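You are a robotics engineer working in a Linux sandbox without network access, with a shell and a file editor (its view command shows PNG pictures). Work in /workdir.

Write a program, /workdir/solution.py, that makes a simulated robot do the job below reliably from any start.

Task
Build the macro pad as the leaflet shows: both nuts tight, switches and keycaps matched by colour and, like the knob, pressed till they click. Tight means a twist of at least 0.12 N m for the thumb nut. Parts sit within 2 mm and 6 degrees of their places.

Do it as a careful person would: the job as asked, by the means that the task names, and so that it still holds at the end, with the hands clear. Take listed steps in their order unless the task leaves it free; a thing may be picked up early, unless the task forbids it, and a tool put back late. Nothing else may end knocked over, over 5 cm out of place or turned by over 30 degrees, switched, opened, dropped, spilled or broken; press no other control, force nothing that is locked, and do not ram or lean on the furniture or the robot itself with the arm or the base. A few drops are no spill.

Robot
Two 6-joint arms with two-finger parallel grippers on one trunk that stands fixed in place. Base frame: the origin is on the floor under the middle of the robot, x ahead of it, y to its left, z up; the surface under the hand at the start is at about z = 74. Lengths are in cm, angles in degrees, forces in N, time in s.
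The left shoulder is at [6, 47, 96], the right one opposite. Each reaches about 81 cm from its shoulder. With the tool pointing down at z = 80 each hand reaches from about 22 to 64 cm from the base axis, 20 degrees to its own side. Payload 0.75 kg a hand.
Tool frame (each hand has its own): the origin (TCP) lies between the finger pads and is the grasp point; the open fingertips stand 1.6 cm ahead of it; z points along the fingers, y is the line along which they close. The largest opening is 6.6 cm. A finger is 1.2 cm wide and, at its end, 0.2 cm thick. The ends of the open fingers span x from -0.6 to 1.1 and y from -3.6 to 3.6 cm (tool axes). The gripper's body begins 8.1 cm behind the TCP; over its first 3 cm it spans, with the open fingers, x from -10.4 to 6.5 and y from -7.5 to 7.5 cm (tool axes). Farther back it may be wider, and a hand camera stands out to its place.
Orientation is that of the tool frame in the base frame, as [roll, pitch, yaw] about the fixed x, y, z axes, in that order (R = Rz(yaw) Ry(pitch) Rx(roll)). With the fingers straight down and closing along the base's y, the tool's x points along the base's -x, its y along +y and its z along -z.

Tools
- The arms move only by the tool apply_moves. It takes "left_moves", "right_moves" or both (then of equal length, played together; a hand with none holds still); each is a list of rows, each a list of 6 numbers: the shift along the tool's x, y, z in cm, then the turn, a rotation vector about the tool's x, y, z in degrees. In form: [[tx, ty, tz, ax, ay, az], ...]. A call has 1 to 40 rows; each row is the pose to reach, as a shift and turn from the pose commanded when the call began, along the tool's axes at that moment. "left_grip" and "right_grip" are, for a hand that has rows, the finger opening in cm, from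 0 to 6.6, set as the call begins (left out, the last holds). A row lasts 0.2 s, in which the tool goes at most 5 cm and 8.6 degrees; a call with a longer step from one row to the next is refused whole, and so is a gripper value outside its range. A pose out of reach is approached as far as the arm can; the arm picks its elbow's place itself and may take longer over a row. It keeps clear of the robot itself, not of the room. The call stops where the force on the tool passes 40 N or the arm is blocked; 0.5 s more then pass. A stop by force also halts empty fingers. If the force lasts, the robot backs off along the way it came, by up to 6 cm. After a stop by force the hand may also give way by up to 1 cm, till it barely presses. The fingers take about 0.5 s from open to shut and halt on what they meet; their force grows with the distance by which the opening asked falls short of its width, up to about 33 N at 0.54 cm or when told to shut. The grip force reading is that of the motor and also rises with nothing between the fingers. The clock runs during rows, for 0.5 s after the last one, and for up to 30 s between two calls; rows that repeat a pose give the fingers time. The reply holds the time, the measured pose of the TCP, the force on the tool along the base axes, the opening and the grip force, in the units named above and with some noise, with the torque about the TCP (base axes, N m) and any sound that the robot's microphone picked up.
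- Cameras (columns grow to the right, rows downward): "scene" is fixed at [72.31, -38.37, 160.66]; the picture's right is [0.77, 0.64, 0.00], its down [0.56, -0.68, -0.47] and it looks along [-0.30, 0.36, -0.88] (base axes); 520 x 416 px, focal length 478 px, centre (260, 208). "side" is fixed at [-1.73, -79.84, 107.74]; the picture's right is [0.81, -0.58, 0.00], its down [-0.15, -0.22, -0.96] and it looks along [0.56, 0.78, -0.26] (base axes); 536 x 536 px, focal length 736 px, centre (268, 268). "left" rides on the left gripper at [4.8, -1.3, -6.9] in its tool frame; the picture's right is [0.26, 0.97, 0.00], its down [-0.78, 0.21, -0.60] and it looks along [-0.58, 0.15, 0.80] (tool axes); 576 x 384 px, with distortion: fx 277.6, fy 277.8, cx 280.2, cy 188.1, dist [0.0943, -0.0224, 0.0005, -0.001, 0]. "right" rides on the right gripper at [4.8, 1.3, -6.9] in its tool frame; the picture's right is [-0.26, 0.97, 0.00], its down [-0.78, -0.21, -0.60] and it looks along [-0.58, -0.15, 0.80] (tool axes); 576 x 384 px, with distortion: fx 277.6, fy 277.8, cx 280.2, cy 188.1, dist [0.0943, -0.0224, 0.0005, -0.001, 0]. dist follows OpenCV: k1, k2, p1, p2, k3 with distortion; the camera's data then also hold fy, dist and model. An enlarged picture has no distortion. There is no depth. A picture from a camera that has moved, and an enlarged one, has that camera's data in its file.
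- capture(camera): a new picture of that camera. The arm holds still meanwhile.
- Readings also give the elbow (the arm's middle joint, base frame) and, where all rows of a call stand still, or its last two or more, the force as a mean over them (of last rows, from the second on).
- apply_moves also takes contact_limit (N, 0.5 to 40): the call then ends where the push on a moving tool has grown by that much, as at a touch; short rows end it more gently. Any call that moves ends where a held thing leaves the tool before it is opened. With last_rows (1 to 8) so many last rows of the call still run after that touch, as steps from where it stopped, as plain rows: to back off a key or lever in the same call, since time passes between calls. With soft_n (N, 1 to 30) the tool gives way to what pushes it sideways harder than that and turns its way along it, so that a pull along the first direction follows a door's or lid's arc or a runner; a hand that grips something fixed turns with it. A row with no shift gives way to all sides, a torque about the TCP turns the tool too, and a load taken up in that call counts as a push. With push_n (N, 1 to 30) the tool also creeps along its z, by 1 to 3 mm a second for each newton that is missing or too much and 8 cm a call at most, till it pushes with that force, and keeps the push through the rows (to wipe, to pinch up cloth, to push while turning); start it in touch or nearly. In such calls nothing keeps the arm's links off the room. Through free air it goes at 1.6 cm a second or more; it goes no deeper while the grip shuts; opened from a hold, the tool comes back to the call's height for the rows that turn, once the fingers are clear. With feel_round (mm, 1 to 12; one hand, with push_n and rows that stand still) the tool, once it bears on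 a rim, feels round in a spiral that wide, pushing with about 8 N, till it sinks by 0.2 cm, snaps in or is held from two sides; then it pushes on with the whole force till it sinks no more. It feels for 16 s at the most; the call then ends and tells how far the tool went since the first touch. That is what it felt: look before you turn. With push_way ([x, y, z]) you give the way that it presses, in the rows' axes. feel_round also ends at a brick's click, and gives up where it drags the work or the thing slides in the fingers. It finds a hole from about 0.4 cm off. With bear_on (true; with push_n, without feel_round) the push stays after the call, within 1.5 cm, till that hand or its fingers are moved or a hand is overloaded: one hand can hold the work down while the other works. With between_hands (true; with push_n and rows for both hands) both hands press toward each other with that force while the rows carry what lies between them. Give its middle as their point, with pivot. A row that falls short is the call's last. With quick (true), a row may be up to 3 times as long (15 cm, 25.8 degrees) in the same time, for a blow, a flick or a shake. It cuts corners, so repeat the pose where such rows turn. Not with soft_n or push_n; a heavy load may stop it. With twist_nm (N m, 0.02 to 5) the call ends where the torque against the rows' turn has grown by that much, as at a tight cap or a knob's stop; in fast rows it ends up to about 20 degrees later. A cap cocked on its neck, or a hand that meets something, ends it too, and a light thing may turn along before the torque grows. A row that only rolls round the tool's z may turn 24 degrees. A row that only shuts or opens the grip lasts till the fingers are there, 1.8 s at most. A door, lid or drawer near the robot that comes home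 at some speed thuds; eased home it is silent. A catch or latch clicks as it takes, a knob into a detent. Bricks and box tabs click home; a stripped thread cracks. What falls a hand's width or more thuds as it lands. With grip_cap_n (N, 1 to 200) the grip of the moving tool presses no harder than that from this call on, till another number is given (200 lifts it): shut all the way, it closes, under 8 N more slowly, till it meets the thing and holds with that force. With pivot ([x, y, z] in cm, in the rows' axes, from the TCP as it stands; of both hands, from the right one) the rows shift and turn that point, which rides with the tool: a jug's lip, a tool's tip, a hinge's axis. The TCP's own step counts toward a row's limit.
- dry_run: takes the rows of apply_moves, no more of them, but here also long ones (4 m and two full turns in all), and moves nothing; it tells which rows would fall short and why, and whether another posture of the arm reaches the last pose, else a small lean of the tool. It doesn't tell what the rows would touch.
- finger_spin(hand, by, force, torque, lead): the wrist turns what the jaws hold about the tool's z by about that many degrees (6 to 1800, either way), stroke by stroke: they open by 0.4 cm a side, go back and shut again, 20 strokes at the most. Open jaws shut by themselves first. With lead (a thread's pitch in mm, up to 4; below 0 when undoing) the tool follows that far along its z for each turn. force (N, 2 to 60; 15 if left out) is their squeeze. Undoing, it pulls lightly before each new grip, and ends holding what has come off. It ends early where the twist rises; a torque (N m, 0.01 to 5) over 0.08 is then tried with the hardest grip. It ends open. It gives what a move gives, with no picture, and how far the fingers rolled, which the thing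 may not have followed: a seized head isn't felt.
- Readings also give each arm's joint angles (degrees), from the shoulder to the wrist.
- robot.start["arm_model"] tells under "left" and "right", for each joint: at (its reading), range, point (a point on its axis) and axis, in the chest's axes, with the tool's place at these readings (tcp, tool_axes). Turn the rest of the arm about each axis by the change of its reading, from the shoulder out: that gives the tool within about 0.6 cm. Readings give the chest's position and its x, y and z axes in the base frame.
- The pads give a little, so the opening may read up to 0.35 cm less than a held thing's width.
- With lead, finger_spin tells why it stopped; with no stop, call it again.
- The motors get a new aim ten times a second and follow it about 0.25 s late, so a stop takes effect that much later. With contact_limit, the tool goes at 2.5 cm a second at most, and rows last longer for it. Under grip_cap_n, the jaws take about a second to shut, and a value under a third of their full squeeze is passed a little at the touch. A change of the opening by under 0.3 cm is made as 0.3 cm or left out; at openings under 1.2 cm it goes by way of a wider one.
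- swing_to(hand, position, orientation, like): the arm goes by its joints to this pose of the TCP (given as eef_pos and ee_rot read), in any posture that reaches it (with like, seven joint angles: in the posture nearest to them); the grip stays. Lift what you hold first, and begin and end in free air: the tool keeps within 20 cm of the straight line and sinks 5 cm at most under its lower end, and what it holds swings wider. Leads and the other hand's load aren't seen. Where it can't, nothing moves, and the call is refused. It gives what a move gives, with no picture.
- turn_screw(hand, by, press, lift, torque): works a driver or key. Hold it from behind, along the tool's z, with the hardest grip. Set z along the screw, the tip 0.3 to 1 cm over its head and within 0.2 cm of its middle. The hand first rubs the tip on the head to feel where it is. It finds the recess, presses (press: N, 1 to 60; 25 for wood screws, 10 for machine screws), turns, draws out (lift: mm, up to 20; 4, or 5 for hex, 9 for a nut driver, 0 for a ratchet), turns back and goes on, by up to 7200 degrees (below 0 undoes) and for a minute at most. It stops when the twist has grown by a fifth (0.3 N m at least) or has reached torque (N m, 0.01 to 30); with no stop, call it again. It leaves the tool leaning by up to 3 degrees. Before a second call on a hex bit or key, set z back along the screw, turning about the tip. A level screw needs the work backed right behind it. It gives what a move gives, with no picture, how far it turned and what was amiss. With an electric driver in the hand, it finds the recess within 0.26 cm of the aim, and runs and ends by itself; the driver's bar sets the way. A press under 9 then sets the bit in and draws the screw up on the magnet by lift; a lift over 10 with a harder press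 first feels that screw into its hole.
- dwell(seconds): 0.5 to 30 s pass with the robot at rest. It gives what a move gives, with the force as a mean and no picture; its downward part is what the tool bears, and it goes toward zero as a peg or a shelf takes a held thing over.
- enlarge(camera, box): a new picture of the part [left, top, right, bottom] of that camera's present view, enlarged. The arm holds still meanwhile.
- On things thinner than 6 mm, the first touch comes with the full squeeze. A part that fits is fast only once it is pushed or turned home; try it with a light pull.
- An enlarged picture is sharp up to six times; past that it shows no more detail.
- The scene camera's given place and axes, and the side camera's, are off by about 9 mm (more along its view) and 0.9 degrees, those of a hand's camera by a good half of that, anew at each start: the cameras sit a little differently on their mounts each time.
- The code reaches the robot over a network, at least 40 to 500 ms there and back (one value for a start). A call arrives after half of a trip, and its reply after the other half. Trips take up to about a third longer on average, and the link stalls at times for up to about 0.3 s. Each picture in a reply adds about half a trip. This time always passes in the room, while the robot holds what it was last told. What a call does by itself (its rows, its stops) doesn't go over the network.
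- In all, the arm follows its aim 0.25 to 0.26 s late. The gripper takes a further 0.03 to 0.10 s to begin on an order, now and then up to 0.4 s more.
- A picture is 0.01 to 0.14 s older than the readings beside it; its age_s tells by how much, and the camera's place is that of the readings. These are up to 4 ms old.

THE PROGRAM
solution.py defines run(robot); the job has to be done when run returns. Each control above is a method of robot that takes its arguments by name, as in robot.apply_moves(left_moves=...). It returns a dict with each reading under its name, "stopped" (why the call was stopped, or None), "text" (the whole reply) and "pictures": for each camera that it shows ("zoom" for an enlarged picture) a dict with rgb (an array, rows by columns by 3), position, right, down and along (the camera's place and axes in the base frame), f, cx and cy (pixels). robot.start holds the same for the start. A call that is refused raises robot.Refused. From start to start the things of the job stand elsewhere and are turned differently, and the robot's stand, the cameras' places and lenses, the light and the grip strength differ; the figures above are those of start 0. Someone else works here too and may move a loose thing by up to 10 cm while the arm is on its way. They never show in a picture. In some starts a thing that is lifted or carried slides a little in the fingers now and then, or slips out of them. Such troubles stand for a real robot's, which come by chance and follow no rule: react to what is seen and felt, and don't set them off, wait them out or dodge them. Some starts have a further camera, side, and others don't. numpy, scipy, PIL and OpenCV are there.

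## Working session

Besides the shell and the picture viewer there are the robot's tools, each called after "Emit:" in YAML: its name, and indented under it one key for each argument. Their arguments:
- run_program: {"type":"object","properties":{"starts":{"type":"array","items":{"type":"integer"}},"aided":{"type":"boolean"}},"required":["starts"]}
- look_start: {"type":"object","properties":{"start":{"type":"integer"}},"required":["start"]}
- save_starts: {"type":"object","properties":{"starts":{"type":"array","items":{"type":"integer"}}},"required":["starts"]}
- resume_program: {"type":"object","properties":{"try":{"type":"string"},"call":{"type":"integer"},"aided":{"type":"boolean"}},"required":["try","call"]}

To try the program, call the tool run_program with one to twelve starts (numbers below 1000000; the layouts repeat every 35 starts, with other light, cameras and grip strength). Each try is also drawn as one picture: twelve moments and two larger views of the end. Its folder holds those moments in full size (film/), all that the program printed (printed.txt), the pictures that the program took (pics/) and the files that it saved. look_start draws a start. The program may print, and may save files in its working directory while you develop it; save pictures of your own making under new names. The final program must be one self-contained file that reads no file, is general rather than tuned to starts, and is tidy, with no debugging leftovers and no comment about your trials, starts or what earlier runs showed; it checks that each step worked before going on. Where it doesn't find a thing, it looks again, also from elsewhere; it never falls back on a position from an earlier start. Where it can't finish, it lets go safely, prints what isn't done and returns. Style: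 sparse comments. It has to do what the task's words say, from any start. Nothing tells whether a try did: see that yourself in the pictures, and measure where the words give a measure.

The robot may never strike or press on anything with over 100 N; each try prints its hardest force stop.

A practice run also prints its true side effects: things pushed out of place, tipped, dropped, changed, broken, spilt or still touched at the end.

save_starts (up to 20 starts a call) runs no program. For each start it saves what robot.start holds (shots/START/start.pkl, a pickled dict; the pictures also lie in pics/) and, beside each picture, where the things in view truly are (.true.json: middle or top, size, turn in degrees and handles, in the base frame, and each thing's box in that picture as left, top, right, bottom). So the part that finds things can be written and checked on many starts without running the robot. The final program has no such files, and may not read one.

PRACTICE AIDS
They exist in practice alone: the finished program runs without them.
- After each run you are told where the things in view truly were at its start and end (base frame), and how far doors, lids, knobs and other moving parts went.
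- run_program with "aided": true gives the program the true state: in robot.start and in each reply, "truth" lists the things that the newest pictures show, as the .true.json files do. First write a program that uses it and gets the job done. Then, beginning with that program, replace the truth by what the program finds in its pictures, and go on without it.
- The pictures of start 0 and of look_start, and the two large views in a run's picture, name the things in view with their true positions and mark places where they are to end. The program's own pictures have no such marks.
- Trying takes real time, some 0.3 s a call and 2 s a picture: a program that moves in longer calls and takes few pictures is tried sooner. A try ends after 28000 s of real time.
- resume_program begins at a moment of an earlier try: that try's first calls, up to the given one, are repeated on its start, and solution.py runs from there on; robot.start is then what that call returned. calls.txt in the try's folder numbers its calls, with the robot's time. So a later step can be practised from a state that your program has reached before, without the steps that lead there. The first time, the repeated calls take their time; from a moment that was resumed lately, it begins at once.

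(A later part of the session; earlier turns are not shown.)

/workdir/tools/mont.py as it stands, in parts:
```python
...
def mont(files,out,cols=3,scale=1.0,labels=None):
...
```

Emit:
run_program:
  starts: [70,71,72,73,74,75,76,77,78,79,80,81]

```text
start 70: the program ran to its end; ended at 1218 s after 682 calls; force stops 0; side effects: none; picture: runs/034_start70/film.png
truly, at the start (base frame, cm): macro pad case middle [53.7, -0.1, 75.6], turned -90.0 degrees; circuit board middle [40.5, 14.5, 76.4], turned -151.0 degrees; switch plate middle [49.5, 21.2, 75.5], turned -79.0 degrees; thumb nut middle [38.1, -16.1, 74.5], turned 19.0 degrees; thumb nut middle [44.8, 3.1, 74.5], turned -123.0 degrees; pad switch middle [36.9, -4.0, 74.8], turned 94.0 degrees; pad switch middle [33.4, -11.2, 74.8], turned -12.0 degrees; pad switch middle [37.4, -19.8, 74.8], turned 108.0 degrees; pad switch middle [28.1, -28.8, 74.8], turned 131.0 degrees; pad switch middle [46.0, -18.9, 74.8], turned -119.0 degrees; pad switch middle [38.4, -11.8, 74.8], turned -106.0 degrees; pad switch middle [42.9, -22.5, 74.8], turned -66.0 degrees; pad keycap middle [43.6, -8.2, 74.6], turned -169.0 degrees; pad keycap middle [53.5, -17.5, 74.6], turned -151.0 degrees; pad keycap middle [49.8, -24.3, 74.6], turned -92.0 degrees; pad keycap middle [51.7, -28.2, 74.6], turned -98.0 degrees
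truly, at the end (base frame, cm): macro pad case middle [33.4, 6.6, 75.6], turned -33.0 degrees; circuit board middle [33.6, 6.9, 76.5], turned -33.0 degrees; switch plate middle [33.4, 6.6, 76.0], turned -33.0 degrees; thumb nut middle [28.0, 10.1, 76.8], turned 30.0 degrees; thumb nut middle [38.8, 3.2, 76.8], turned -144.0 degrees; pad switch middle [36.9, -4.0, 74.8], turned 94.0 degrees; pad switch middle [33.4, -11.2, 74.8], turned -12.0 degrees; pad switch middle [37.4, -19.8, 74.8], turned 108.0 degrees; pad switch middle [28.1, -28.8, 74.8], turned 131.0 degrees; pad switch middle [18.1, -3.4, 74.8], turned -6.0 degrees; pad switch middle [38.4, -11.8, 74.8], turned -106.0 degrees; pad switch middle [42.9, -22.5, 74.8], turned -66.0 degrees; pad keycap middle [43.6, -8.2, 74.6], turned -169.0 degrees; pad keycap middle [53.5, -17.5, 74.6], turned -151.0 degrees; pad keycap middle [49.8, -24.3, 74.6], turned -92.0 degrees; pad keycap middle [51.7, -28.2, 74.6], turned -98.0 degrees
the plate: stopped in row 15 (left hand): the held thing left the tool; the commanded pose is now the [196]
the yellow switch: stopped in row 5 (left hand): the held thing left the tool; the commanded pose is now the  [497]
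the yellow switch: the fingers do not get down beside the part [549]
the yellow switch: the fingers do not get down beside the part [582]
the yellow switch: the fingers do not get down beside the part [614]
the yellow switch: the fingers do not get down beside the part [646]
the yellow switch: the fingers do not get down beside the part [678]
FAILED the yellow switch [678]
end cpu 23 real 1227 [682]

start 71: the program ran to its end; ended at 2113 s after 1004 calls; force stops 0; side effects: none; picture: runs/034_start71/film.png
truly, at the start (base frame, cm): macro pad case middle [46.1, 14.9, 75.6], turned -92.0 degrees; circuit board middle [38.8, 38.8, 76.3], turned 58.0 degrees; switch plate middle [47.7, 45.8, 75.5], turned -53.0 degrees; thumb nut middle [51.2, 29.0, 74.5], turned -119.0 degrees; thumb nut middle [31.7, 26.9, 74.5], turned -142.0 degrees; pad switch middle [32.2, 21.7, 74.8], turned -150.0 degrees; pad switch middle [36.3, 8.2, 74.8], turned -160.0 degrees; pad switch middle [23.3, 2.1, 74.8], turned 102.0 degrees; pad switch middle [29.5, 2.0, 74.8], turned -113.0 degrees; pad switch middle [36.2, 3.6, 74.8], turned -64.0 degrees; pad switch middle [43.4, 0.3, 74.8], turned -108.0 degrees; pad switch middle [43.0, -9.4, 74.8], turned -73.0 degrees; pad keycap middle [48.6, 4.1, 74.6], turned -168.0 degrees; pad keycap middle [41.6, -3.3, 74.6], turned -102.0 degrees; pad keycap middle [50.6, -6.3, 74.6], turned 174.0 degrees; pad keycap middle [45.5, -18.2, 74.6], turned -83.0 degrees
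truly, at the end (base frame, cm): macro pad case middle [46.0, 14.9, 75.6], turned -92.0 degrees; circuit board middle [46.3, 14.9, 76.5], turned -92.0 degrees; switch plate middle [46.0, 14.9, 76.0], turned -93.0 degrees; thumb nut middle [45.7, 8.5, 76.8], turned -157.0 degrees; thumb nut middle [46.3, 21.3, 76.8], turned -144.0 degrees; pad switch middle [44.6, 18.8, 76.6], turned 177.0 degrees; pad switch middle [47.8, 18.7, 76.6], turned 178.0 degrees; pad switch middle [44.2, 11.0, 76.6], turned -2.0 degrees; pad switch middle [44.5, 16.2, 76.6], turned 178.0 degrees; pad switch middle [47.6, 13.5, 76.6], turned -93.0 degrees; pad switch middle [44.4, 13.6, 76.6], turned -93.0 degrees; pad switch middle [47.7, 16.1, 76.6], turned -3.0 degrees; pad keycap middle [44.4, 13.6, 77.5], turned 177.0 degrees; pad keycap middle [47.6, 13.5, 77.5], turned 177.0 degrees; pad keycap middle [44.5, 16.2, 77.5], turned 88.0 degrees; pad keycap middle [47.8, 18.7, 77.5], turned -92.0 degrees
end cpu 50 real 2462 [1004]

start 72: the program ran to its end; ended at 2237 s after 1176 calls; force stops 0; side effects: none; picture: runs/034_start72/film.png
truly, at the start (base frame, cm): macro pad case middle [51.9, 11.2, 75.6], turned -91.0 degrees; circuit board middle [30.7, 8.7, 75.3], turned 61.0 degrees; switch plate middle [54.0, 28.3, 75.5], turned -92.0 degrees; thumb nut middle [41.6, 16.7, 74.5], turned 96.0 degrees; thumb nut middle [42.9, 9.4, 74.5], turned -58.0 degrees; pad switch middle [40.1, 2.6, 74.8], turned -173.0 degrees; pad switch middle [36.2, -4.4, 74.8], turned 39.0 degrees; pad switch middle [30.8, -1.3, 74.8], turned -119.0 degrees; pad switch middle [28.6, -10.7, 74.8], turned -52.0 degrees; pad switch middle [44.2, 5.3, 74.8], turned 153.0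 degrees; pad switch middle [44.1, 1.0, 74.8], turned -111.0 degrees; pad switch middle [41.9, -8.3, 74.8], turned -87.0 degrees; pad keycap middle [43.6, -3.0, 74.6], turned -89.0 degrees; pad keycap middle [45.8, -10.6, 74.6], turned -177.0 degrees; pad keycap middle [42.9, -14.2, 74.6], turned -78.0 degrees; pad keycap middle [38.2, -8.9, 74.6], turned -98.0 degrees
truly, at the end (base frame, cm): macro pad case middle [45.6, 12.9, 75.6], turned -140.0 degrees; circuit board middle [45.8, 12.7, 76.5], turned -140.0 degrees; switch plate middle [45.6, 13.0, 76.0], turned -140.0 degrees; thumb nut middle [40.7, 8.8, 76.8], turned 27.0 degrees; thumb nut middle [50.5, 17.0, 76.8], turned -37.0 degrees; pad switch middle [47.6, 16.7, 76.6], turned -50.0 degrees; pad switch middle [49.6, 14.2, 76.6], turned 129.0 degrees; pad switch middle [41.6, 11.7, 76.6], turned -50.0 degrees; pad switch middle [45.6, 15.1, 76.6], turned -50.0 degrees; pad switch middle [45.6, 10.9, 76.6], turned -140.0 degrees; pad switch middle [43.6, 13.4, 76.6], turned -50.0 degrees; pad switch middle [47.6, 12.6, 76.6], turned 40.0 degrees; pad keycap middle [43.6, 13.4, 77.5], turned -50.0 degrees; pad keycap middle [45.6, 10.9, 77.5], turned -50.0 degrees; pad keycap middle [45.6, 15.1, 77.5], turned 40.0 degrees; pad keycap middle [49.6, 14.2, 77.5], turned -51.0 degrees
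end cpu 46 real 2554 [1176]

start 73: the program ran to its end; ended at 2356 s after 1347 calls; force stops 0; side effects: none; picture: runs/034_start73/film.png
truly, at the start (base frame, cm): macro pad case middle [53.6, 16.0, 75.6], turned -85.0 degrees; circuit board middle [41.7, 43.9, 76.2], turned -85.0 degrees; switch plate middle [50.5, 38.7, 75.5], turned -78.0 degrees; thumb nut middle [39.5, 7.7, 74.5], turned 111.0 degrees; thumb nut middle [47.1, 5.1, 74.5], turned -47.0 degrees; pad switch middle [42.1, -6.2, 74.8], turned 56.0 degrees; pad switch middle [38.8, 1.1, 74.8], turned -158.0 degrees; pad switch middle [33.7, -0.8, 74.8], turned -27.0 degrees; pad switch middle [37.3, -20.4, 74.8], turned -96.0 degrees; pad switch middle [38.1, 12.7, 74.8], turned -51.0 degrees; pad switch middle [51.1, -9.7, 74.8], turned -108.0 degrees; pad switch middle [46.8, -8.6, 74.8], turned -51.0 degrees; pad keycap middle [43.7, 12.0, 74.6], turned -73.0 degrees; pad keycap middle [48.0, -3.6, 74.6], turned -90.0 degrees; pad keycap middle [54.1, -1.4, 74.6], turned -5.0 degrees; pad keycap middle [45.3, -13.4, 74.6], turned -162.0 degrees
truly, at the end (base frame, cm): macro pad case middle [45.2, 18.3, 75.6], turned -37.0 degrees; circuit board middle [45.4, 18.5, 76.5], turned -37.0 degrees; switch plate middle [45.3, 18.2, 76.0], turned -37.0 degrees; thumb nut middle [50.4, 14.4, 76.8], turned 118.0 degrees; thumb nut middle [40.1, 22.1, 76.8], turned -40.0 degrees; pad switch middle [41.2, 19.3, 76.6], turned 53.0 degrees; pad switch middle [43.1, 21.9, 76.6], turned -128.0 degrees; pad switch middle [47.4, 14.6, 76.6], turned -37.0 degrees; pad switch middle [43.3, 17.7, 76.6], turned -127.0 degrees; pad switch middle [47.3, 18.7, 76.6], turned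 -37.0 degrees; pad switch middle [45.4, 16.2, 76.6], turned -37.0 degrees; pad switch middle [45.2, 20.3, 76.6], turned -37.0 degrees; pad keycap middle [45.4, 16.2, 77.5], turned -127.0 degrees; pad keycap middle [47.3, 18.7, 77.5], turned -127.0 degrees; pad keycap middle [43.3, 17.7, 77.5], turned -37.0 degrees; pad keycap middle [43.1, 21.9, 77.5], turned -127.0 degrees
the knob: the knob cannot be got hold of [1159]
the knob: the knob cannot be got hold of [1213]
the knob: the knob cannot be got hold of [1267]
end cpu 79 real 2690 [1347]

start 74: the program ran to its end; ended at 1877 s after 1081 calls; force stops 0; side effects: none; picture: runs/034_start74/film.png
truly, at the start (base frame, cm): macro pad case middle [51.9, 19.6, 75.6], turned -110.0 degrees; circuit board middle [33.5, 33.4, 75.3], turned 172.0 degrees; switch plate middle [51.0, 38.3, 75.5], turned -85.0 degrees; thumb nut middle [42.6, 21.2, 74.5], turned -180.0 degrees; thumb nut middle [43.1, 13.5, 74.5], turned -38.0 degrees; pad switch middle [35.8, 8.8, 74.8], turned -103.0 degrees; pad switch middle [38.6, 2.2, 74.8], turned -118.0 degrees; pad switch middle [31.4, -8.9, 74.8], turned 126.0 degrees; pad switch middle [40.0, -5.2, 74.8], turned 57.0 degrees; pad switch middle [50.7, 6.1, 74.8], turned 63.0 degrees; pad switch middle [48.3, 2.5, 74.8], turned -102.0 degrees; pad switch middle [43.4, -2.4, 74.8], turned 94.0 degrees; pad keycap middle [55.3, 4.5, 74.6], turned -103.0 degrees; pad keycap middle [53.6, 0.8, 74.6], turned -94.0 degrees; pad keycap middle [62.3, -5.5, 74.6], turned -66.0 degrees; pad keycap middle [51.4, -14.5, 74.6], turned 124.0 degrees
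truly, at the end (base frame, cm): macro pad case middle [51.8, 20.0, 75.6], turned -110.0 degrees; circuit board middle [52.1, 19.9, 76.5], turned -110.0 degrees; switch plate middle [51.8, 20.0, 76.0], turned -110.0 degrees; thumb nut middle [49.6, 14.0, 76.8], turned 148.0 degrees; thumb nut middle [54.1, 26.0, 76.8], turned -20.0 degrees; pad switch middle [51.7, 24.3, 76.6], turned 160.0 degrees; pad switch middle [54.7, 23.1, 76.6], turned 159.0 degrees; pad switch middle [49.0, 16.9, 76.6], turned 70.0 degrees; pad switch middle [50.8, 21.8, 76.6], turned -21.0 degrees; pad switch middle [52.9, 18.3, 76.6], turned -20.0 degrees; pad switch middle [49.9, 19.4, 76.6], turned 160.0 degrees; pad switch middle [53.8, 20.7, 76.6], turned -20.0 degrees; pad keycap middle [49.9, 19.4, 77.5], turned 159.0 degrees; pad keycap middle [52.9, 18.3, 77.5], turned 160.0 degrees; pad keycap middle [50.8, 21.8, 77.5], turned -111.0 degrees; pad keycap middle [54.7, 23.1, 77.5], turned 69.0 degrees
end cpu 41 real 2219 [1081]

start 75: the program ran to its end; ended at 2196 s after 1252 calls; force stops 0; side effects: none; picture: runs/034_start75/film.png
truly, at the start (base frame, cm): macro pad case middle [44.4, 3.0, 75.6], turned -99.0 degrees; circuit board middle [34.0, 9.4, 75.3], turned -108.0 degrees; switch plate middle [47.7, 29.0, 75.5], turned -77.0 degrees; thumb nut middle [44.3, 14.6, 74.5], turned 47.0 degrees; thumb nut middle [38.6, -8.3, 74.5], turned -85.0 degrees; pad switch middle [26.6, -2.2, 74.8], turned 75.0 degrees; pad switch middle [31.6, -9.3, 74.8], turned -97.0 degrees; pad switch middle [29.0, -14.6, 74.8], turned -56.0 degrees; pad switch middle [41.2, -16.8, 74.8], turned 26.0 degrees; pad switch middle [30.8, -3.6, 74.8], turned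 57.0 degrees; pad switch middle [54.7, -8.7, 74.8], turned -115.0 degrees; pad switch middle [35.6, -17.0, 74.8], turned -95.0 degrees; pad keycap middle [36.7, -4.1, 74.6], turned -4.0 degrees; pad keycap middle [47.0, -8.7, 74.6], turned -103.0 degrees; pad keycap middle [41.5, -23.3, 74.6], turned -75.0 degrees; pad keycap middle [48.9, -22.3, 74.6], turned 11.0 degrees
truly, at the end (base frame, cm): macro pad case middle [42.9, 9.1, 75.6], turned -129.0 degrees; circuit board middle [43.1, 8.9, 76.5], turned -129.0 degrees; switch plate middle [42.9, 9.1, 76.0], turned -129.0 degrees; thumb nut middle [47.0, 14.0, 76.8], turned 34.0 degrees; thumb nut middle [38.9, 4.1, 76.8], turned -58.0 degrees; pad switch middle [44.1, 13.2, 76.6], turned 50.0 degrees; pad switch middle [46.6, 11.1, 76.7], turned 141.0 degrees; pad switch middle [39.2, 7.1, 76.6], turned -129.0 degrees; pad switch middle [42.5, 11.1, 76.6], turned -39.0 degrees; pad switch middle [43.3, 7.1, 76.6], turned -39.0 degrees; pad switch middle [40.9, 9.1, 76.6], turned 141.0 degrees; pad switch middle [45.0, 9.1, 76.6], turned 141.0 degrees; pad keycap middle [40.9, 9.1, 77.5], turned -129.0 degrees; pad keycap middle [43.3, 7.1, 77.5], turned 141.0 degrees; pad keycap middle [42.5, 11.1, 77.5], turned -129.0 degrees; pad keycap middle [46.6, 11.1, 77.7], turned -39.0 degrees
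end cpu 50 real 2557 [1252]

start 76: the program ran to its end; ended at 3694 s after 1900 calls; force stops 0; side effects: none; picture: runs/034_start76/film.png
truly, at the start (base frame, cm): macro pad case middle [54.9, 13.4, 75.6], turned -105.0 degrees; circuit board middle [40.5, 3.4, 75.3], turned 0.0 degrees; switch plate middle [48.9, 33.9, 75.5], turned -70.0 degrees; thumb nut middle [38.8, 20.1, 74.5], turned 65.0 degrees; thumb nut middle [43.8, 10.5, 74.5], turned -8.0 degrees; pad switch middle [27.9, 3.6, 74.8], turned 44.0 degrees; pad switch middle [32.1, 1.6, 74.8], turned 101.0 degrees; pad switch middle [27.5, -1.1, 74.8], turned 49.0 degrees; pad switch middle [45.6, -12.5, 74.8], turned 19.0 degrees; pad switch middle [43.0, -2.2, 74.8], turned -89.0 degrees; pad switch middle [50.3, -4.1, 74.8], turned -76.0 degrees; pad switch middle [50.9, -9.5, 74.8], turned -88.0 degrees; pad keycap middle [53.1, 1.6, 74.6], turned -45.0 degrees; pad keycap middle [49.2, 1.8, 74.6], turned -67.0 degrees; pad keycap middle [45.8, -7.8, 74.6], turned 142.0 degrees; pad keycap middle [46.8, -21.9, 74.6], turned 85.0 degrees
truly, at the end (base frame, cm): macro pad case middle [47.6, 16.3, 75.6], turned -146.0 degrees; circuit board middle [47.8, 16.1, 76.5], turned -146.0 degrees; switch plate middle [47.7, 16.3, 76.0], turned -146.0 degrees; thumb nut middle [42.3, 12.8, 76.8], turned 74.0 degrees; thumb nut middle [52.9, 19.9, 76.8], turned 1.0 degrees; pad switch middle [27.9, 3.6, 74.8], turned 44.0 degrees; pad switch middle [51.8, 17.1, 76.6], turned -147.0 degrees; pad switch middle [43.5, 15.5, 76.6], turned 124.0 degrees; pad switch middle [44.1, 12.5, 77.3], turned 89.0 degrees; pad switch middle [47.5, 14.3, 76.6], turned -147.0 degrees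; pad switch middle [45.7, 16.9, 76.6], turned 34.0 degrees; pad switch middle [49.6, 15.7, 76.6], turned -57.0 degrees; pad keycap middle [53.1, 1.6, 74.6], turned -45.0 degrees; pad keycap middle [49.2, 1.8, 74.6], turned -67.0 degrees; pad keycap middle [45.8, -7.8, 74.6], turned 142.0 degrees; pad keycap middle [46.8, -21.9, 74.6], turned 85.0 degrees
the blue switch: stopped in row 16 (left hand): the held thing left the tool; the commanded pose is now the [682]
the blue switch: no blue switch is to be found [928]
the blue switch: no blue switch is to be found [1170]
the blue switch: no blue switch is to be found [1412]
the blue switch: no blue switch is to be found [1654]
the blue switch: no blue switch is to be found [1896]
FAILED the blue switch [1896]
end cpu 164 real 3411 [1900]

start 77: the program ran to its end; ended at 472 s after 277 calls; force stops 0; side effects: none; picture: runs/034_start77/film.png
truly, at the start (base frame, cm): macro pad case middle [52.7, 7.8, 75.6], turned -95.0 degrees; circuit board middle [40.5, 16.4, 75.3], turned 23.0 degrees; switch plate middle [53.3, 30.8, 75.5], turned -81.0 degrees; thumb nut middle [43.8, 2.7, 74.5], turned 91.0 degrees; thumb nut middle [44.4, -3.2, 74.5], turned -28.0 degrees; pad switch middle [38.0, 2.9, 74.8], turned 93.0 degrees; pad switch middle [40.7, -4.8, 74.8], turned -2.0 degrees; pad switch middle [34.3, -5.9, 74.8], turned -89.0 degrees; pad switch middle [39.8, -28.3, 74.8], turned 158.0 degrees; pad switch middle [59.3, 4.6, 74.8], turned -67.0 degrees; pad switch middle [50.0, -3.9, 74.8], turned -92.0 degrees; pad switch middle [41.9, -8.6, 74.8], turned -42.0 degrees; pad keycap middle [46.5, -9.1, 74.6], turned -78.0 degrees; pad keycap middle [53.4, -7.7, 74.6], turned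 -55.0 degrees; pad keycap middle [47.8, -18.0, 74.6], turned -113.0 degrees; pad keycap middle [56.0, -15.9, 74.6], turned 26.0 degrees
truly, at the end (base frame, cm): macro pad case middle [39.4, 7.6, 75.6], turned -153.0 degrees; circuit board middle [40.5, 16.4, 75.3], turned 23.0 degrees; switch plate middle [53.3, 30.8, 75.5], turned -81.0 degrees; thumb nut middle [31.9, 12.7, 74.5], turned 84.0 degrees; thumb nut middle [44.4, -3.2, 74.5], turned -28.0 degrees; pad switch middle [27.8, 2.9, 74.8], turned 116.0 degrees; pad switch middle [40.7, -4.8, 74.8], turned -2.0 degrees; pad switch middle [34.3, -5.9, 74.8], turned -89.0 degrees; pad switch middle [39.8, -28.3, 74.8], turned 158.0 degrees; pad switch middle [59.3, 4.6, 74.8], turned -67.0 degrees; pad switch middle [50.0, -3.9, 74.8], turned -92.0 degrees; pad switch middle [41.9, -8.6, 74.8], turned -42.0 degrees; pad keycap middle [46.5, -9.1, 74.6], turned -78.0 degrees; pad keycap middle [53.4, -7.7, 74.6], turned -55.0 degrees; pad keycap middle [47.8, -18.0, 74.6], turned -113.0 degrees; pad keycap middle [56.0, -15.9, 74.6], turned 26.0 degrees
the board: the fingers do not get down beside the part [205]
the board: the fingers do not get down beside the part [216]
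the board: the fingers do not get down beside the part [229]
the board: the fingers do not get down beside the part [242]
the board: the fingers do not get down beside the part [256]
the board: the fingers do not get down beside the part [272]
FAILED the board [272]
end cpu 15 real 406 [277]

start 78: the program ran to its end; ended at 2993 s after 1875 calls; force stops 0; side effects: none; picture: runs/034_start78/film.png
truly, at the start (base frame, cm): macro pad case middle [48.8, 15.9, 75.6], turned -104.0 degrees; circuit board middle [37.0, 16.1, 75.9], turned -99.0 degrees; switch plate middle [44.7, 34.0, 75.5], turned -88.0 degrees; thumb nut middle [35.2, 21.2, 74.5], turned 47.0 degrees; thumb nut middle [35.2, 3.7, 74.5], turned -76.0 degrees; pad switch middle [40.5, 2.1, 74.8], turned -111.0 degrees; pad switch middle [23.1, -1.7, 74.8], turned -13.0 degrees; pad switch middle [37.3, -12.6, 74.8], turned 3.0 degrees; pad switch middle [31.9, -17.5, 74.8], turned 0.0 degrees; pad switch middle [40.7, 7.7, 74.8], turned -70.0 degrees; pad switch middle [37.5, -2.5, 74.8], turned -91.0 degrees; pad switch middle [42.4, -2.6, 74.8], turned -47.0 degrees; pad keycap middle [46.9, -0.6, 74.6], turned 139.0 degrees; pad keycap middle [42.3, -9.2, 74.6], turned -87.0 degrees; pad keycap middle [51.2, -11.1, 74.6], turned -108.0 degrees; pad keycap middle [54.7, -22.5, 74.6], turned 151.0 degrees
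truly, at the end (base frame, cm): macro pad case middle [47.9, 16.5, 75.6], turned -94.0 degrees; circuit board middle [48.2, 16.5, 76.5], turned -94.0 degrees; switch plate middle [48.0, 16.5, 76.0], turned -94.0 degrees; thumb nut middle [47.5, 10.2, 76.8], turned 29.0 degrees; thumb nut middle [48.3, 22.9, 76.8], turned -60.0 degrees; pad switch middle [40.5, 2.1, 74.8], turned -111.0 degrees; pad switch middle [49.8, 20.3, 76.6], turned -93.0 degrees; pad switch middle [46.1, 12.7, 76.6], turned -3.0 degrees; pad switch middle [31.9, -17.5, 74.8], turned 0.0 degrees; pad switch middle [49.5, 15.1, 76.6], turned -94.0 degrees; pad switch middle [46.1, 14.6, 77.1], turned -5.0 degrees; pad switch middle [49.6, 17.7, 76.6], turned -93.0 degrees; pad keycap middle [46.9, -0.6, 74.6], turned 139.0 degrees; pad keycap middle [42.3, -9.2, 74.6], turned -87.0 degrees; pad keycap middle [51.2, -11.1, 74.6], turned -108.0 degrees; pad keycap middle [54.7, -22.5, 74.6], turned 151.0 degrees
the board: stopped in row 5 (left hand): the held thing left the tool; the commanded pose is now the  [154]
the purple switch: stopped in row 24 (left hand): the held thing left the tool; the commanded pose is now the [657]
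the purple switch: no purple switch is to be found [903]
the purple switch: no purple switch is to be found [1145]
the purple switch: no purple switch is to be found [1387]
the purple switch: no purple switch is to be found [1629]
the purple switch: no purple switch is to be found [1871]
FAILED the purple switch [1871]
end cpu 142 real 2982 [1875]

start 79: the program ran to its end; ended at 3383 s after 1644 calls; force stops 0; side effects: none; picture: runs/034_start79/film.png
truly, at the start (base frame, cm): macro pad case middle [45.2, 9.4, 75.6], turned -93.0 degrees; circuit board middle [29.7, 7.2, 75.3], turned 111.0 degrees; switch plate middle [51.9, 28.8, 75.5], turned -85.0 degrees; thumb nut middle [35.1, 24.6, 74.5], turned 125.0 degrees; thumb nut middle [36.5, 17.4, 74.5], turned 55.0 degrees; pad switch middle [42.6, -1.8, 74.8], turned -7.0 degrees; pad switch middle [38.7, -9.7, 74.8], turned -99.0 degrees; pad switch middle [23.9, -6.4, 74.8], turned -143.0 degrees; pad switch middle [25.1, -11.7, 74.8], turned 126.0 degrees; pad switch middle [55.6, -3.4, 74.8], turned -6.0 degrees; pad switch middle [33.6, -7.6, 74.8], turned -77.0 degrees; pad switch middle [39.1, -17.5, 74.8], turned 7.0 degrees; pad keycap middle [38.0, 0.7, 74.6], turned 42.0 degrees; pad keycap middle [50.1, -3.8, 74.6], turned 90.0 degrees; pad keycap middle [44.6, -16.3, 74.6], turned -110.0 degrees; pad keycap middle [54.9, -22.8, 74.6], turned -71.0 degrees
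truly, at the end (base frame, cm): macro pad case middle [42.0, 10.7, 75.6], turned -119.0 degrees; circuit board middle [42.2, 10.6, 76.5], turned -119.0 degrees; switch plate middle [42.0, 10.7, 76.0], turned -119.0 degrees; thumb nut middle [38.9, 5.1, 76.8], turned 44.0 degrees; thumb nut middle [45.1, 16.3, 76.8], turned 64.0 degrees; pad switch middle [42.6, -1.8, 74.8], turned -7.0 degrees; pad switch middle [38.7, -9.7, 74.8], turned -99.0 degrees; pad switch middle [23.9, -6.4, 74.8], turned -143.0 degrees; pad switch middle [25.1, -11.7, 74.8], turned 126.0 degrees; pad switch middle [42.8, 8.8, 76.6], turned -29.0 degrees; pad switch middle [33.6, -7.6, 74.8], turned -77.0 degrees; pad switch middle [37.6, -6.7, 74.7], turned 38.0 degrees; pad keycap middle [38.0, 0.7, 74.6], turned 42.0 degrees; pad keycap middle [50.1, -3.8, 74.6], turned 90.0 degrees; pad keycap middle [44.6, -16.3, 74.6], turned -110.0 degrees; pad keycap middle [54.9, -22.8, 74.6], turned -71.0 degrees
the orange switch: stopped in row 12 (right hand): the held thing left the tool; the commanded pose is now th [417]
the orange switch: no orange switch is to be found [672]
the orange switch: no orange switch is to be found [914]
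the orange switch: no orange switch is to be found [1156]
the orange switch: no orange switch is to be found [1398]
the orange switch: no orange switch is to be found [1640]
FAILED the orange switch [1640]
end cpu 129 real 3058 [1644]

start 80: the program ran to its end; ended at 3378 s after 1795 calls; force stops 0; side effects: none; picture: runs/034_start80/film.png
truly, at the start (base frame, cm): macro pad case middle [48.6, 20.9, 75.6], turned -83.0 degrees; circuit board middle [37.1, 43.2, 76.5], turned 30.0 degrees; switch plate middle [46.5, 43.4, 75.5], turned -72.0 degrees; thumb nut middle [36.4, 19.9, 74.5], turned 148.0 degrees; thumb nut middle [31.5, 22.8, 74.5], turned -73.0 degrees; pad switch middle [26.8, 13.5, 74.8], turned -143.0 degrees; pad switch middle [44.6, -8.7, 74.8], turned 147.0 degrees; pad switch middle [40.7, -4.0, 74.8], turned -94.0 degrees; pad switch middle [41.9, -12.8, 74.8], turned -122.0 degrees; pad switch middle [39.5, 6.3, 74.8], turned 128.0 degrees; pad switch middle [32.7, 3.4, 74.8], turned -57.0 degrees; pad switch middle [44.9, 4.6, 74.8], turned -81.0 degrees; pad keycap middle [40.1, 10.6, 74.6], turned -116.0 degrees; pad keycap middle [46.2, 8.7, 74.6], turned -81.0 degrees; pad keycap middle [38.3, 0.2, 74.6], turned -128.0 degrees; pad keycap middle [51.0, -6.5, 74.6], turned -125.0 degrees
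truly, at the end (base frame, cm): macro pad case middle [48.5, 21.1, 75.6], turned -84.0 degrees; circuit board middle [48.7, 21.1, 76.5], turned -84.0 degrees; switch plate middle [48.5, 21.1, 76.0], turned -84.0 degrees; thumb nut middle [49.1, 14.8, 76.8], turned 148.0 degrees; thumb nut middle [47.9, 27.5, 76.8], turned -57.0 degrees; pad switch middle [48.2, 24.1, 77.1], turned -174.0 degrees; pad switch middle [49.7, 25.2, 76.6], turned 96.0 degrees; pad switch middle [47.3, 17.1, 76.6], turned -174.0 degrees; pad switch middle [46.8, 22.3, 76.6], turned -175.0 degrees; pad switch middle [50.3, 20.0, 76.6], turned 96.0 degrees; pad switch middle [47.1, 19.7, 76.6], turned -84.0 degrees; pad switch middle [50.0, 22.6, 76.6], turned -84.0 degrees; pad keycap middle [47.1, 19.7, 77.5], turned -174.0 degrees; pad keycap middle [50.3, 20.0, 77.5], turned -84.0 degrees; pad keycap middle [46.8, 22.3, 77.5], turned -174.0 degrees; pad keycap middle [49.7, 25.2, 77.5], turned -174.0 degrees
the green cap: the green cap does not enter its place [1003]
the green cap: the green cap does not enter its place [1088]
the green cap: the green cap does not enter its place [1181]
the green cap: the cap is not in its place [1296]
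the green cap: no green cap is to be found [1549]
the green cap: no green cap is to be found [1791]
FAILED the green cap [1791]
end cpu 108 real 3818 [1795]

start 81: the program ran to its end; ended at 3074 s after 1901 calls; force stops 0; side effects: none; picture: runs/034_start81/film.png
truly, at the start (base frame, cm): macro pad case middle [52.4, 13.8, 75.6], turned -162.0 degrees; circuit board middle [45.5, 36.6, 76.1], turned -55.0 degrees; switch plate middle [54.5, 31.6, 75.5], turned -67.0 degrees; thumb nut middle [33.7, 15.8, 74.5], turned 158.0 degrees; thumb nut middle [31.2, 4.9, 74.5], turned 60.0 degrees; pad switch middle [39.6, 4.3, 74.8], turned -177.0 degrees; pad switch middle [40.3, -10.1, 74.8], turned 7.0 degrees; pad switch middle [44.4, -8.8, 74.8], turned -84.0 degrees; pad switch middle [40.6, -28.3, 74.8], turned 169.0 degrees; pad switch middle [54.5, 0.6, 74.8], turned -71.0 degrees; pad switch middle [45.9, -3.5, 74.8], turned -115.0 degrees; pad switch middle [48.1, -17.7, 74.8], turned -75.0 degrees; pad keycap middle [48.2, 4.1, 74.6], turned -93.0 degrees; pad keycap middle [59.1, 0.6, 74.6], turned -24.0 degrees; pad keycap middle [45.7, -12.5, 74.6], turned -78.0 degrees; pad keycap middle [55.0, -30.5, 74.6], turned -37.0 degrees
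truly, at the end (base frame, cm): macro pad case middle [44.7, 14.0, 75.6], turned -154.0 degrees; circuit board middle [44.8, 13.7, 76.5], turned -154.0 degrees; switch plate middle [44.7, 14.0, 76.0], turned -154.0 degrees; thumb nut middle [38.9, 11.2, 76.8], turned 140.0 degrees; thumb nut middle [50.4, 16.9, 76.8], turned 59.0 degrees; pad switch middle [39.3, 4.3, 74.7], turned 67.0 degrees; pad switch middle [48.9, 14.3, 76.6], turned 116.0 degrees; pad switch middle [40.5, 13.7, 76.6], turned 26.0 degrees; pad switch middle [45.1, 16.0, 76.6], turned -64.0 degrees; pad switch middle [44.2, 12.0, 76.6], turned 27.0 degrees; pad switch middle [42.8, 14.8, 76.6], turned -64.0 degrees; pad switch middle [46.6, 13.1, 76.6], turned -64.0 degrees; pad keycap middle [48.2, 4.1, 74.6], turned -93.0 degrees; pad keycap middle [59.1, 0.6, 74.6], turned -24.0 degrees; pad keycap middle [45.7, -12.5, 74.6], turned -78.0 degrees; pad keycap middle [55.0, -30.5, 74.6], turned -37.0 degrees
the plate: stopped in row 14 (left hand): the held thing left the tool; the commanded pose is now the [141]
the plate: stopped in row 18 (left hand): the held thing left the tool; the commanded pose is now the [163]
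the green switch: stopped in row 3 (left hand): the held thing left the tool; the commanded pose is now the  [772]
the green switch: no green switch is to be found [1018]
the green switch: no green switch is to be found [1260]
the green switch: no green switch is to be found [1502]
the green switch: no green switch is to be found [1744]
CAP [1901]
end cpu 141 real 3043 [1901]
```

```bash
cd /workdir/runs && for s in 70 71 72 73 74 75 76 77 78 79 80 81; do echo "== $s takes $(grep -c '<< take True' 034_start$s/log.txt)"; grep -E "left the tool|thud|heard: [^s]" -B1 034_start$s/log.txt | grep -v '^--' | cut -c1-130; done
```

```text
== 70 takes 9
129 214s l apply 3r grip=0.00 -> [39.27, 2.9, 77.43] F[1.2, -2.3, 2.6] Tz-0.02 w0.41 g31.5 
130 219s l apply 25r -> [29.08, 7.15, 77.49] F[-0.7, 0.1, 0.6] Tz0.01 w0.0 g24.3 stopped in row 18 (left hand): the held thing lef
>> offer  [296]
196 322s l apply 16r -> [38.35, 12.96, 81.93] F[1.4, -1.1, 0.5] Tz0.0 w0.0 g21.0 stopped in row 15 (left hand): the held thing lef
!! the plate: stopped in row 15 (left hand): the held thing left the tool; the commanded pose is now the
>> offer  [1030]
497 929s l apply 13r -> [28.64, 1.52, 80.91] F[0.7, -1.6, -3.7] Tz-0.04 w0.0 g24.2 stopped in row 5 (left hand): the held thing le
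!! the yellow switch: stopped in row 5 (left hand): the held thing left the tool; the commanded pose is now the 
== 71 takes 28
== 72 takes 33
== 73 takes 30
== 74 takes 32
== 75 takes 34
<< press 
609 1104s l apply 2r -> [46.2, 10.16, 77.94] F[0.7, -0.1, 5.0] Tz0.02 w1.44 g33.0 heard: pop
== 76 takes 15
101 207s l apply 3r grip=0.00 -> [53.13, 7.27, 77.9] F[-1.0, -0.1, 4.4] Tz-0.05 w0.42 g31.0 
102 213s l apply 27r -> [39.77, 12.75, 77.9] F[0.9, -0.1, 0.5] Tz0.01 w0.0 g24.4 stopped in row 23 (left hand): the held thing lef
>> offer  [1511]
682 1416s l apply 20r -> [46.34, 15.68, 81.38] F[-1.6, 0.6, 0.1] Tz-0.03 w0.0 g24.8 heard: thud / stopped in row 16 (left hand): t
!! the blue switch: stopped in row 16 (left hand): the held thing left the tool; the commanded pose is now the
== 77 takes 2
== 78 takes 12
>> offer  [228]
154 256s l apply 16r -> [37.7, 15.45, 80.98] F[-1.9, 1.7, -0.2] Tz-0.01 w0.0 g15.1 stopped in row 5 (left hand): the held thing le
!! the board: stopped in row 5 (left hand): the held thing left the tool; the commanded pose is now the 
>> offer  [1256]
657 1132s l apply 24r -> [46.26, 14.96, 81.27] F[-0.7, 1.7, 0.6] Tz-0.01 w0.0 g20.8 heard: thud / stopped in row 24 (left hand): t
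!! the purple switch: stopped in row 24 (left hand): the held thing left the tool; the commanded pose is now the
== 79 takes 7
>> put_down  [1069]
417 974s r apply 15r -> [31.88, 0.42, 79.03] F[0.0, 0.3, 0.3] Tz0.0 w0.0 g26.0 heard: thud / stopped in row 12 (right hand): the h
!! the orange switch: stopped in row 12 (right hand): the held thing left the tool; the commanded pose is now th
== 80 takes 28
<< press 
671 1371s l apply 2r -> [46.46, 24.86, 78.3] F[-6.7, 2.4, -0.2] Tz-0.02 w1.46 g24.8 heard: pop
== 81 takes 19
>> offer  [213]
141 235s l apply 23r -> [52.36, 17.87, 81.25] F[-3.0, 2.4, 0.6] Tz0.05 w0.0 g22.2 stopped in row 14 (left hand): the held thing le
!! the plate: stopped in row 14 (left hand): the held thing left the tool; the commanded pose is now the
>> put_down  [251]
163 280s l apply 25r -> [36.78, 23.62, 81.07] F[-1.6, 0.1, -0.6] Tz0.05 w0.0 g20.4 stopped in row 18 (left hand): the held thing l
!! the plate: stopped in row 18 (left hand): the held thing left the tool; the commanded pose is now the
>> offer  [1455]
772 1363s l apply 28r -> [39.3, 4.04, 79.95] F[-0.1, -0.5, -3.3] Tz-0.04 w0.0 g22.1 stopped in row 3 (left hand): the held thing l
!! the green switch: stopped in row 3 (left hand): the held thing left the tool; the commanded pose is now the 
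```

```bash
cd /workdir/runs; for s in 70 76 78 79 81 71 80; do echo "== $s"; awk '/>> (offer|put_down)/{f=1;n=0} f&&/^      (fit|search) (switch|cap|nut|knob|board|plate)/{gsub(/[][]/,""); printf "%s%s %s(%s,%s,%s,p%s) ",$1=="search"?"S:":"",substr($2,1,2),$3,$5,$6,$7,$9} f&&/search (pad|case)|sink|left the tool/{if(/left the tool/)printf "DROP "; f=0} END{print ""}' 034_start$s/log.txt; done
```

```text
== 70
nu 0.77(-0.02,0.02,0.,p0.62) bo 0.92(-0.02,-0.03,-0.02,p0.43) DROP pl 0.96(0.02,0.02,-0.01,p-0.16) nu 0.77(-0.,0.,0.04,p-0.04) nu 0.78(0.07,0.03,-0.07,p0.14) nu 0.74(-0.01,0.03,0.03,p0.55) sw 0.78(0.09,-0.,0.01,p0.17) DROP 
== 76
nu 0.73(-0.06,0.01,0.03,p0.15) bo 0.89(0.,0.01,0.01,p0.21) pl 0.96(-0.04,0.,0.02,p-0.07) nu 0.76(-0.04,0.,0.05,p0.18) nu 0.8(-0.06,-0.,0.01,p0.2) sw 0.69(-0.07,-0.01,0.05,p-0.27) sw 0.77(-0.03,0.,-0.04,p0.55) sw 0.63(-0.03,-0.01,-0.04,p0.95) sw 0.76(-0.,0.,-0.05,p0.86) sw 0.76(0.07,0.,-0.04,p0.42) sw 0.76(-0.01,-0.,-0.04,p1.05) sw 0.68(-0.02,-0.01,0.01,p0.22) sw 0.75(0.04,0.,-0.04,p-0.36) sw 0.72(0.02,-0.01,-0.01,p0.23) DROP 
== 78
DROP bo 0.88(0.04,0.01,-0.01,p-0.15) pl 0.93(0.01,0.01,0.02,p-0.21) nu 0.73(0.06,0.01,-0.01,p0.48) nu 0.76(0.02,-0.,-0.,p0.5) sw 0.75(0.05,0.02,-0.06,p0.53) sw 0.82(0.03,0.,-0.06,p0.19) sw 0.78(0.02,0.,-0.07,p1.02) sw 0.78(0.02,0.,-0.08,p0.43) sw 0.78(0.02,0.,-0.06,p0.3) sw 0.76(-0.01,0.01,-0.08,p0.59) DROP 
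== 79
bo 0.85(0.06,-0.,-0.04,p0.07) pl 0.96(-0.01,0.01,0.03,p-0.3) nu 0.77(0.01,0.,0.03,p0.48) nu 0.78(-0.,0.,-0.03,p0.71) sw 0.27(0.12,0.,0.02,p-0.74) S:sw 0.69(-0.03,-0.,-0.33,p0.75) sw 0.71(0.11,0.,-0.04,p-0.34) DROP 
== 81
bo 0.88(0.05,0.01,-0.02,p0.18) DROP DROP pl 0.95(-0.,0.01,-0.,p0.18) nu 0.74(0.06,0.01,0.04,p-0.25) nu 0.76(-0.01,0.01,-0.04,p-0.02) sw 0.67(0.,0.02,0.1,p0.1) sw 0.75(0.01,-0.,-0.03,p0.17) sw 0.71(-0.,0.01,-0.01,p0.04) sw 0.75(-0.01,0.02,-0.01,p0.35) sw 0.7(0.06,-0.01,-0.02,p0.07) sw 0.74(-0.04,0.01,-0.02,p0.7) sw 0.73(0.14,-0.,0.02,p0.37) sw 0.71(0.01,0.01,-0.03,p0.03) sw 0.78(0.02,-0.,0.04,p-0.34) sw 0.74(0.03,0.,-0.04,p0.) sw 0.74(0.05,-0.,-0.03,p0.43) sw 0.71(0.01,0.01,-0.02,p-0.01) DROP 
== 71
bo 0.91(0.,0.,-0.05,p0.5) pl 0.92(0.06,-0.01,-0.05,p0.) nu 0.74(0.02,-0.01,0.02,p0.47) nu 0.71(0.06,-0.01,-0.01,p0.26) sw 0.73(0.07,-0.,-0.,p0.39) sw 0.71(0.01,-0.,-0.01,p0.26) sw 0.69(-0.,-0.,0.01,p0.07) sw 0.72(0.06,-0.,-0.01,p0.86) sw 0.68(-0.02,-0.01,0.04,p0.6) sw 0.69(-0.04,-0.,0.01,p0.68) sw 0.7(-0.04,-0.01,0.02,p0.71) sw 0.73(0.02,-0.01,-0.01,p0.03) ca 0.85(0.02,0.02,0.07,p1.31) ca 0.81(-0.17,-0.02,0.07,p1.73) ca 0.79(0.05,-0.03,0.08,p0.86) ca 0.8(-0.02,-0.02,0.06,p1.22) ca 0.85(-0.04,0.01,0.06,p0.9) ca 0.78(0.04,-0.02,0.08,p0.75) ca 0.72(-0.12,-0.03,0.07,p0.72) ca 0.8(0.05,-0.02,0.06,p1.11) ca 0.77(-0.07,-0.03,0.08,p1.17) ca 0.81(-0.08,-0.02,0.05,p1.46) ca 0.79(-0.04,0.03,0.03,p0.98) ca 0.79(0.01,-0.03,0.06,p1.12) ca 0.78(-0.04,0.03,0.08,p0.35) ca 0.8(-0.09,-0.03,0.06,p0.87) kn 0.6(-0.01,0.01,0.05,p-0.08) kn 0.56(-0.01,-0.02,0.14,p-0.07) S:kn 0.56(-0.02,-0.02,0.16,p-0.04) 
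== 80
bo 0.86(-0.02,0.01,-0.02,p-0.11) pl 0.94(0.01,0.01,-0.01,p-0.1) nu 0.75(-0.03,-0.,0.05,p0.32) nu 0.77(-0.04,-0.,0.05,p0.34) sw 0.74(0.08,0.01,0.04,p0.38) sw 0.75(0.01,0.,0.01,p-0.14) sw 0.79(0.11,0.01,-0.08,p-0.47) sw 0.72(-0.04,0.01,0.12,p0.65) sw 0.76(0.04,0.01,-0.05,p-0.26) sw 0.7(-0.,0.01,0.14,p0.68) sw 0.69(-0.,0.,0.07,p0.23) sw 0.78(0.09,0.01,-0.06,p0.12) sw 0.69(-0.07,0.,0.11,p0.41) sw 0.7(-0.02,-0.,0.06,p-0.01) ca 0.8(-0.04,-0.03,0.08,p1.06) ca 0.74(-0.07,-0.04,0.05,p0.37) ca 0.81(-0.04,-0.03,0.09,p0.9) ca 0.82(-0.08,0.03,0.01,p0.61) ca 0.79(-0.06,-0.03,0.16,p1.25) ca 0.83(-0.11,0.03,0.04,p0.99) ca 0.77(-0.03,-0.03,0.15,p0.62) ca 0.75(0.01,-0.03,0.1,p1.3) ca 0.72(-0.14,-0.04,0.16,p1.4) S:ca 0.72(-0.15,-0.04,0.18,p1.42) ca 0.68(-0.1,-0.05,0.18,p0.37) S:ca 0.7(-0.12,-0.06,0.19,p0.48) ca 0.78(-0.07,-0.04,0.09,p0.78) ca 0.8(0.,-0.01,0.03,p-1.26) ca 0.77(-0.02,-0.04,0.09,p0.9) ca 0.82(0.,-0.,0.02,p-0.5) ca 0.77(-0.07,-0.04,0.1,p0.65) ca 0.85(-0.,0.01,0.,p-0.02) ca 0.76(-0.03,-0.04,0.08,p0.82) 
```

```bash
cd /workdir && for s in 70 76 78 79 80 81; do ls runs/034_start$s/film | tail -1; done; python - <<'E'
import cv2,sys
sys.path.insert(0,'tools');from mont import mont
ims=[cv2.imread(f'runs/034_start{s}/film.png')[600:,60:580] for s in(70,76,78,79,80,81)]
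mont(ims,'view/m.png',3,1.0)
E
```

```text
11_1218s.png
11_3694s.png
11_2993s.png
11_3383s.png
11_3378s.png
11_3074s.png
```

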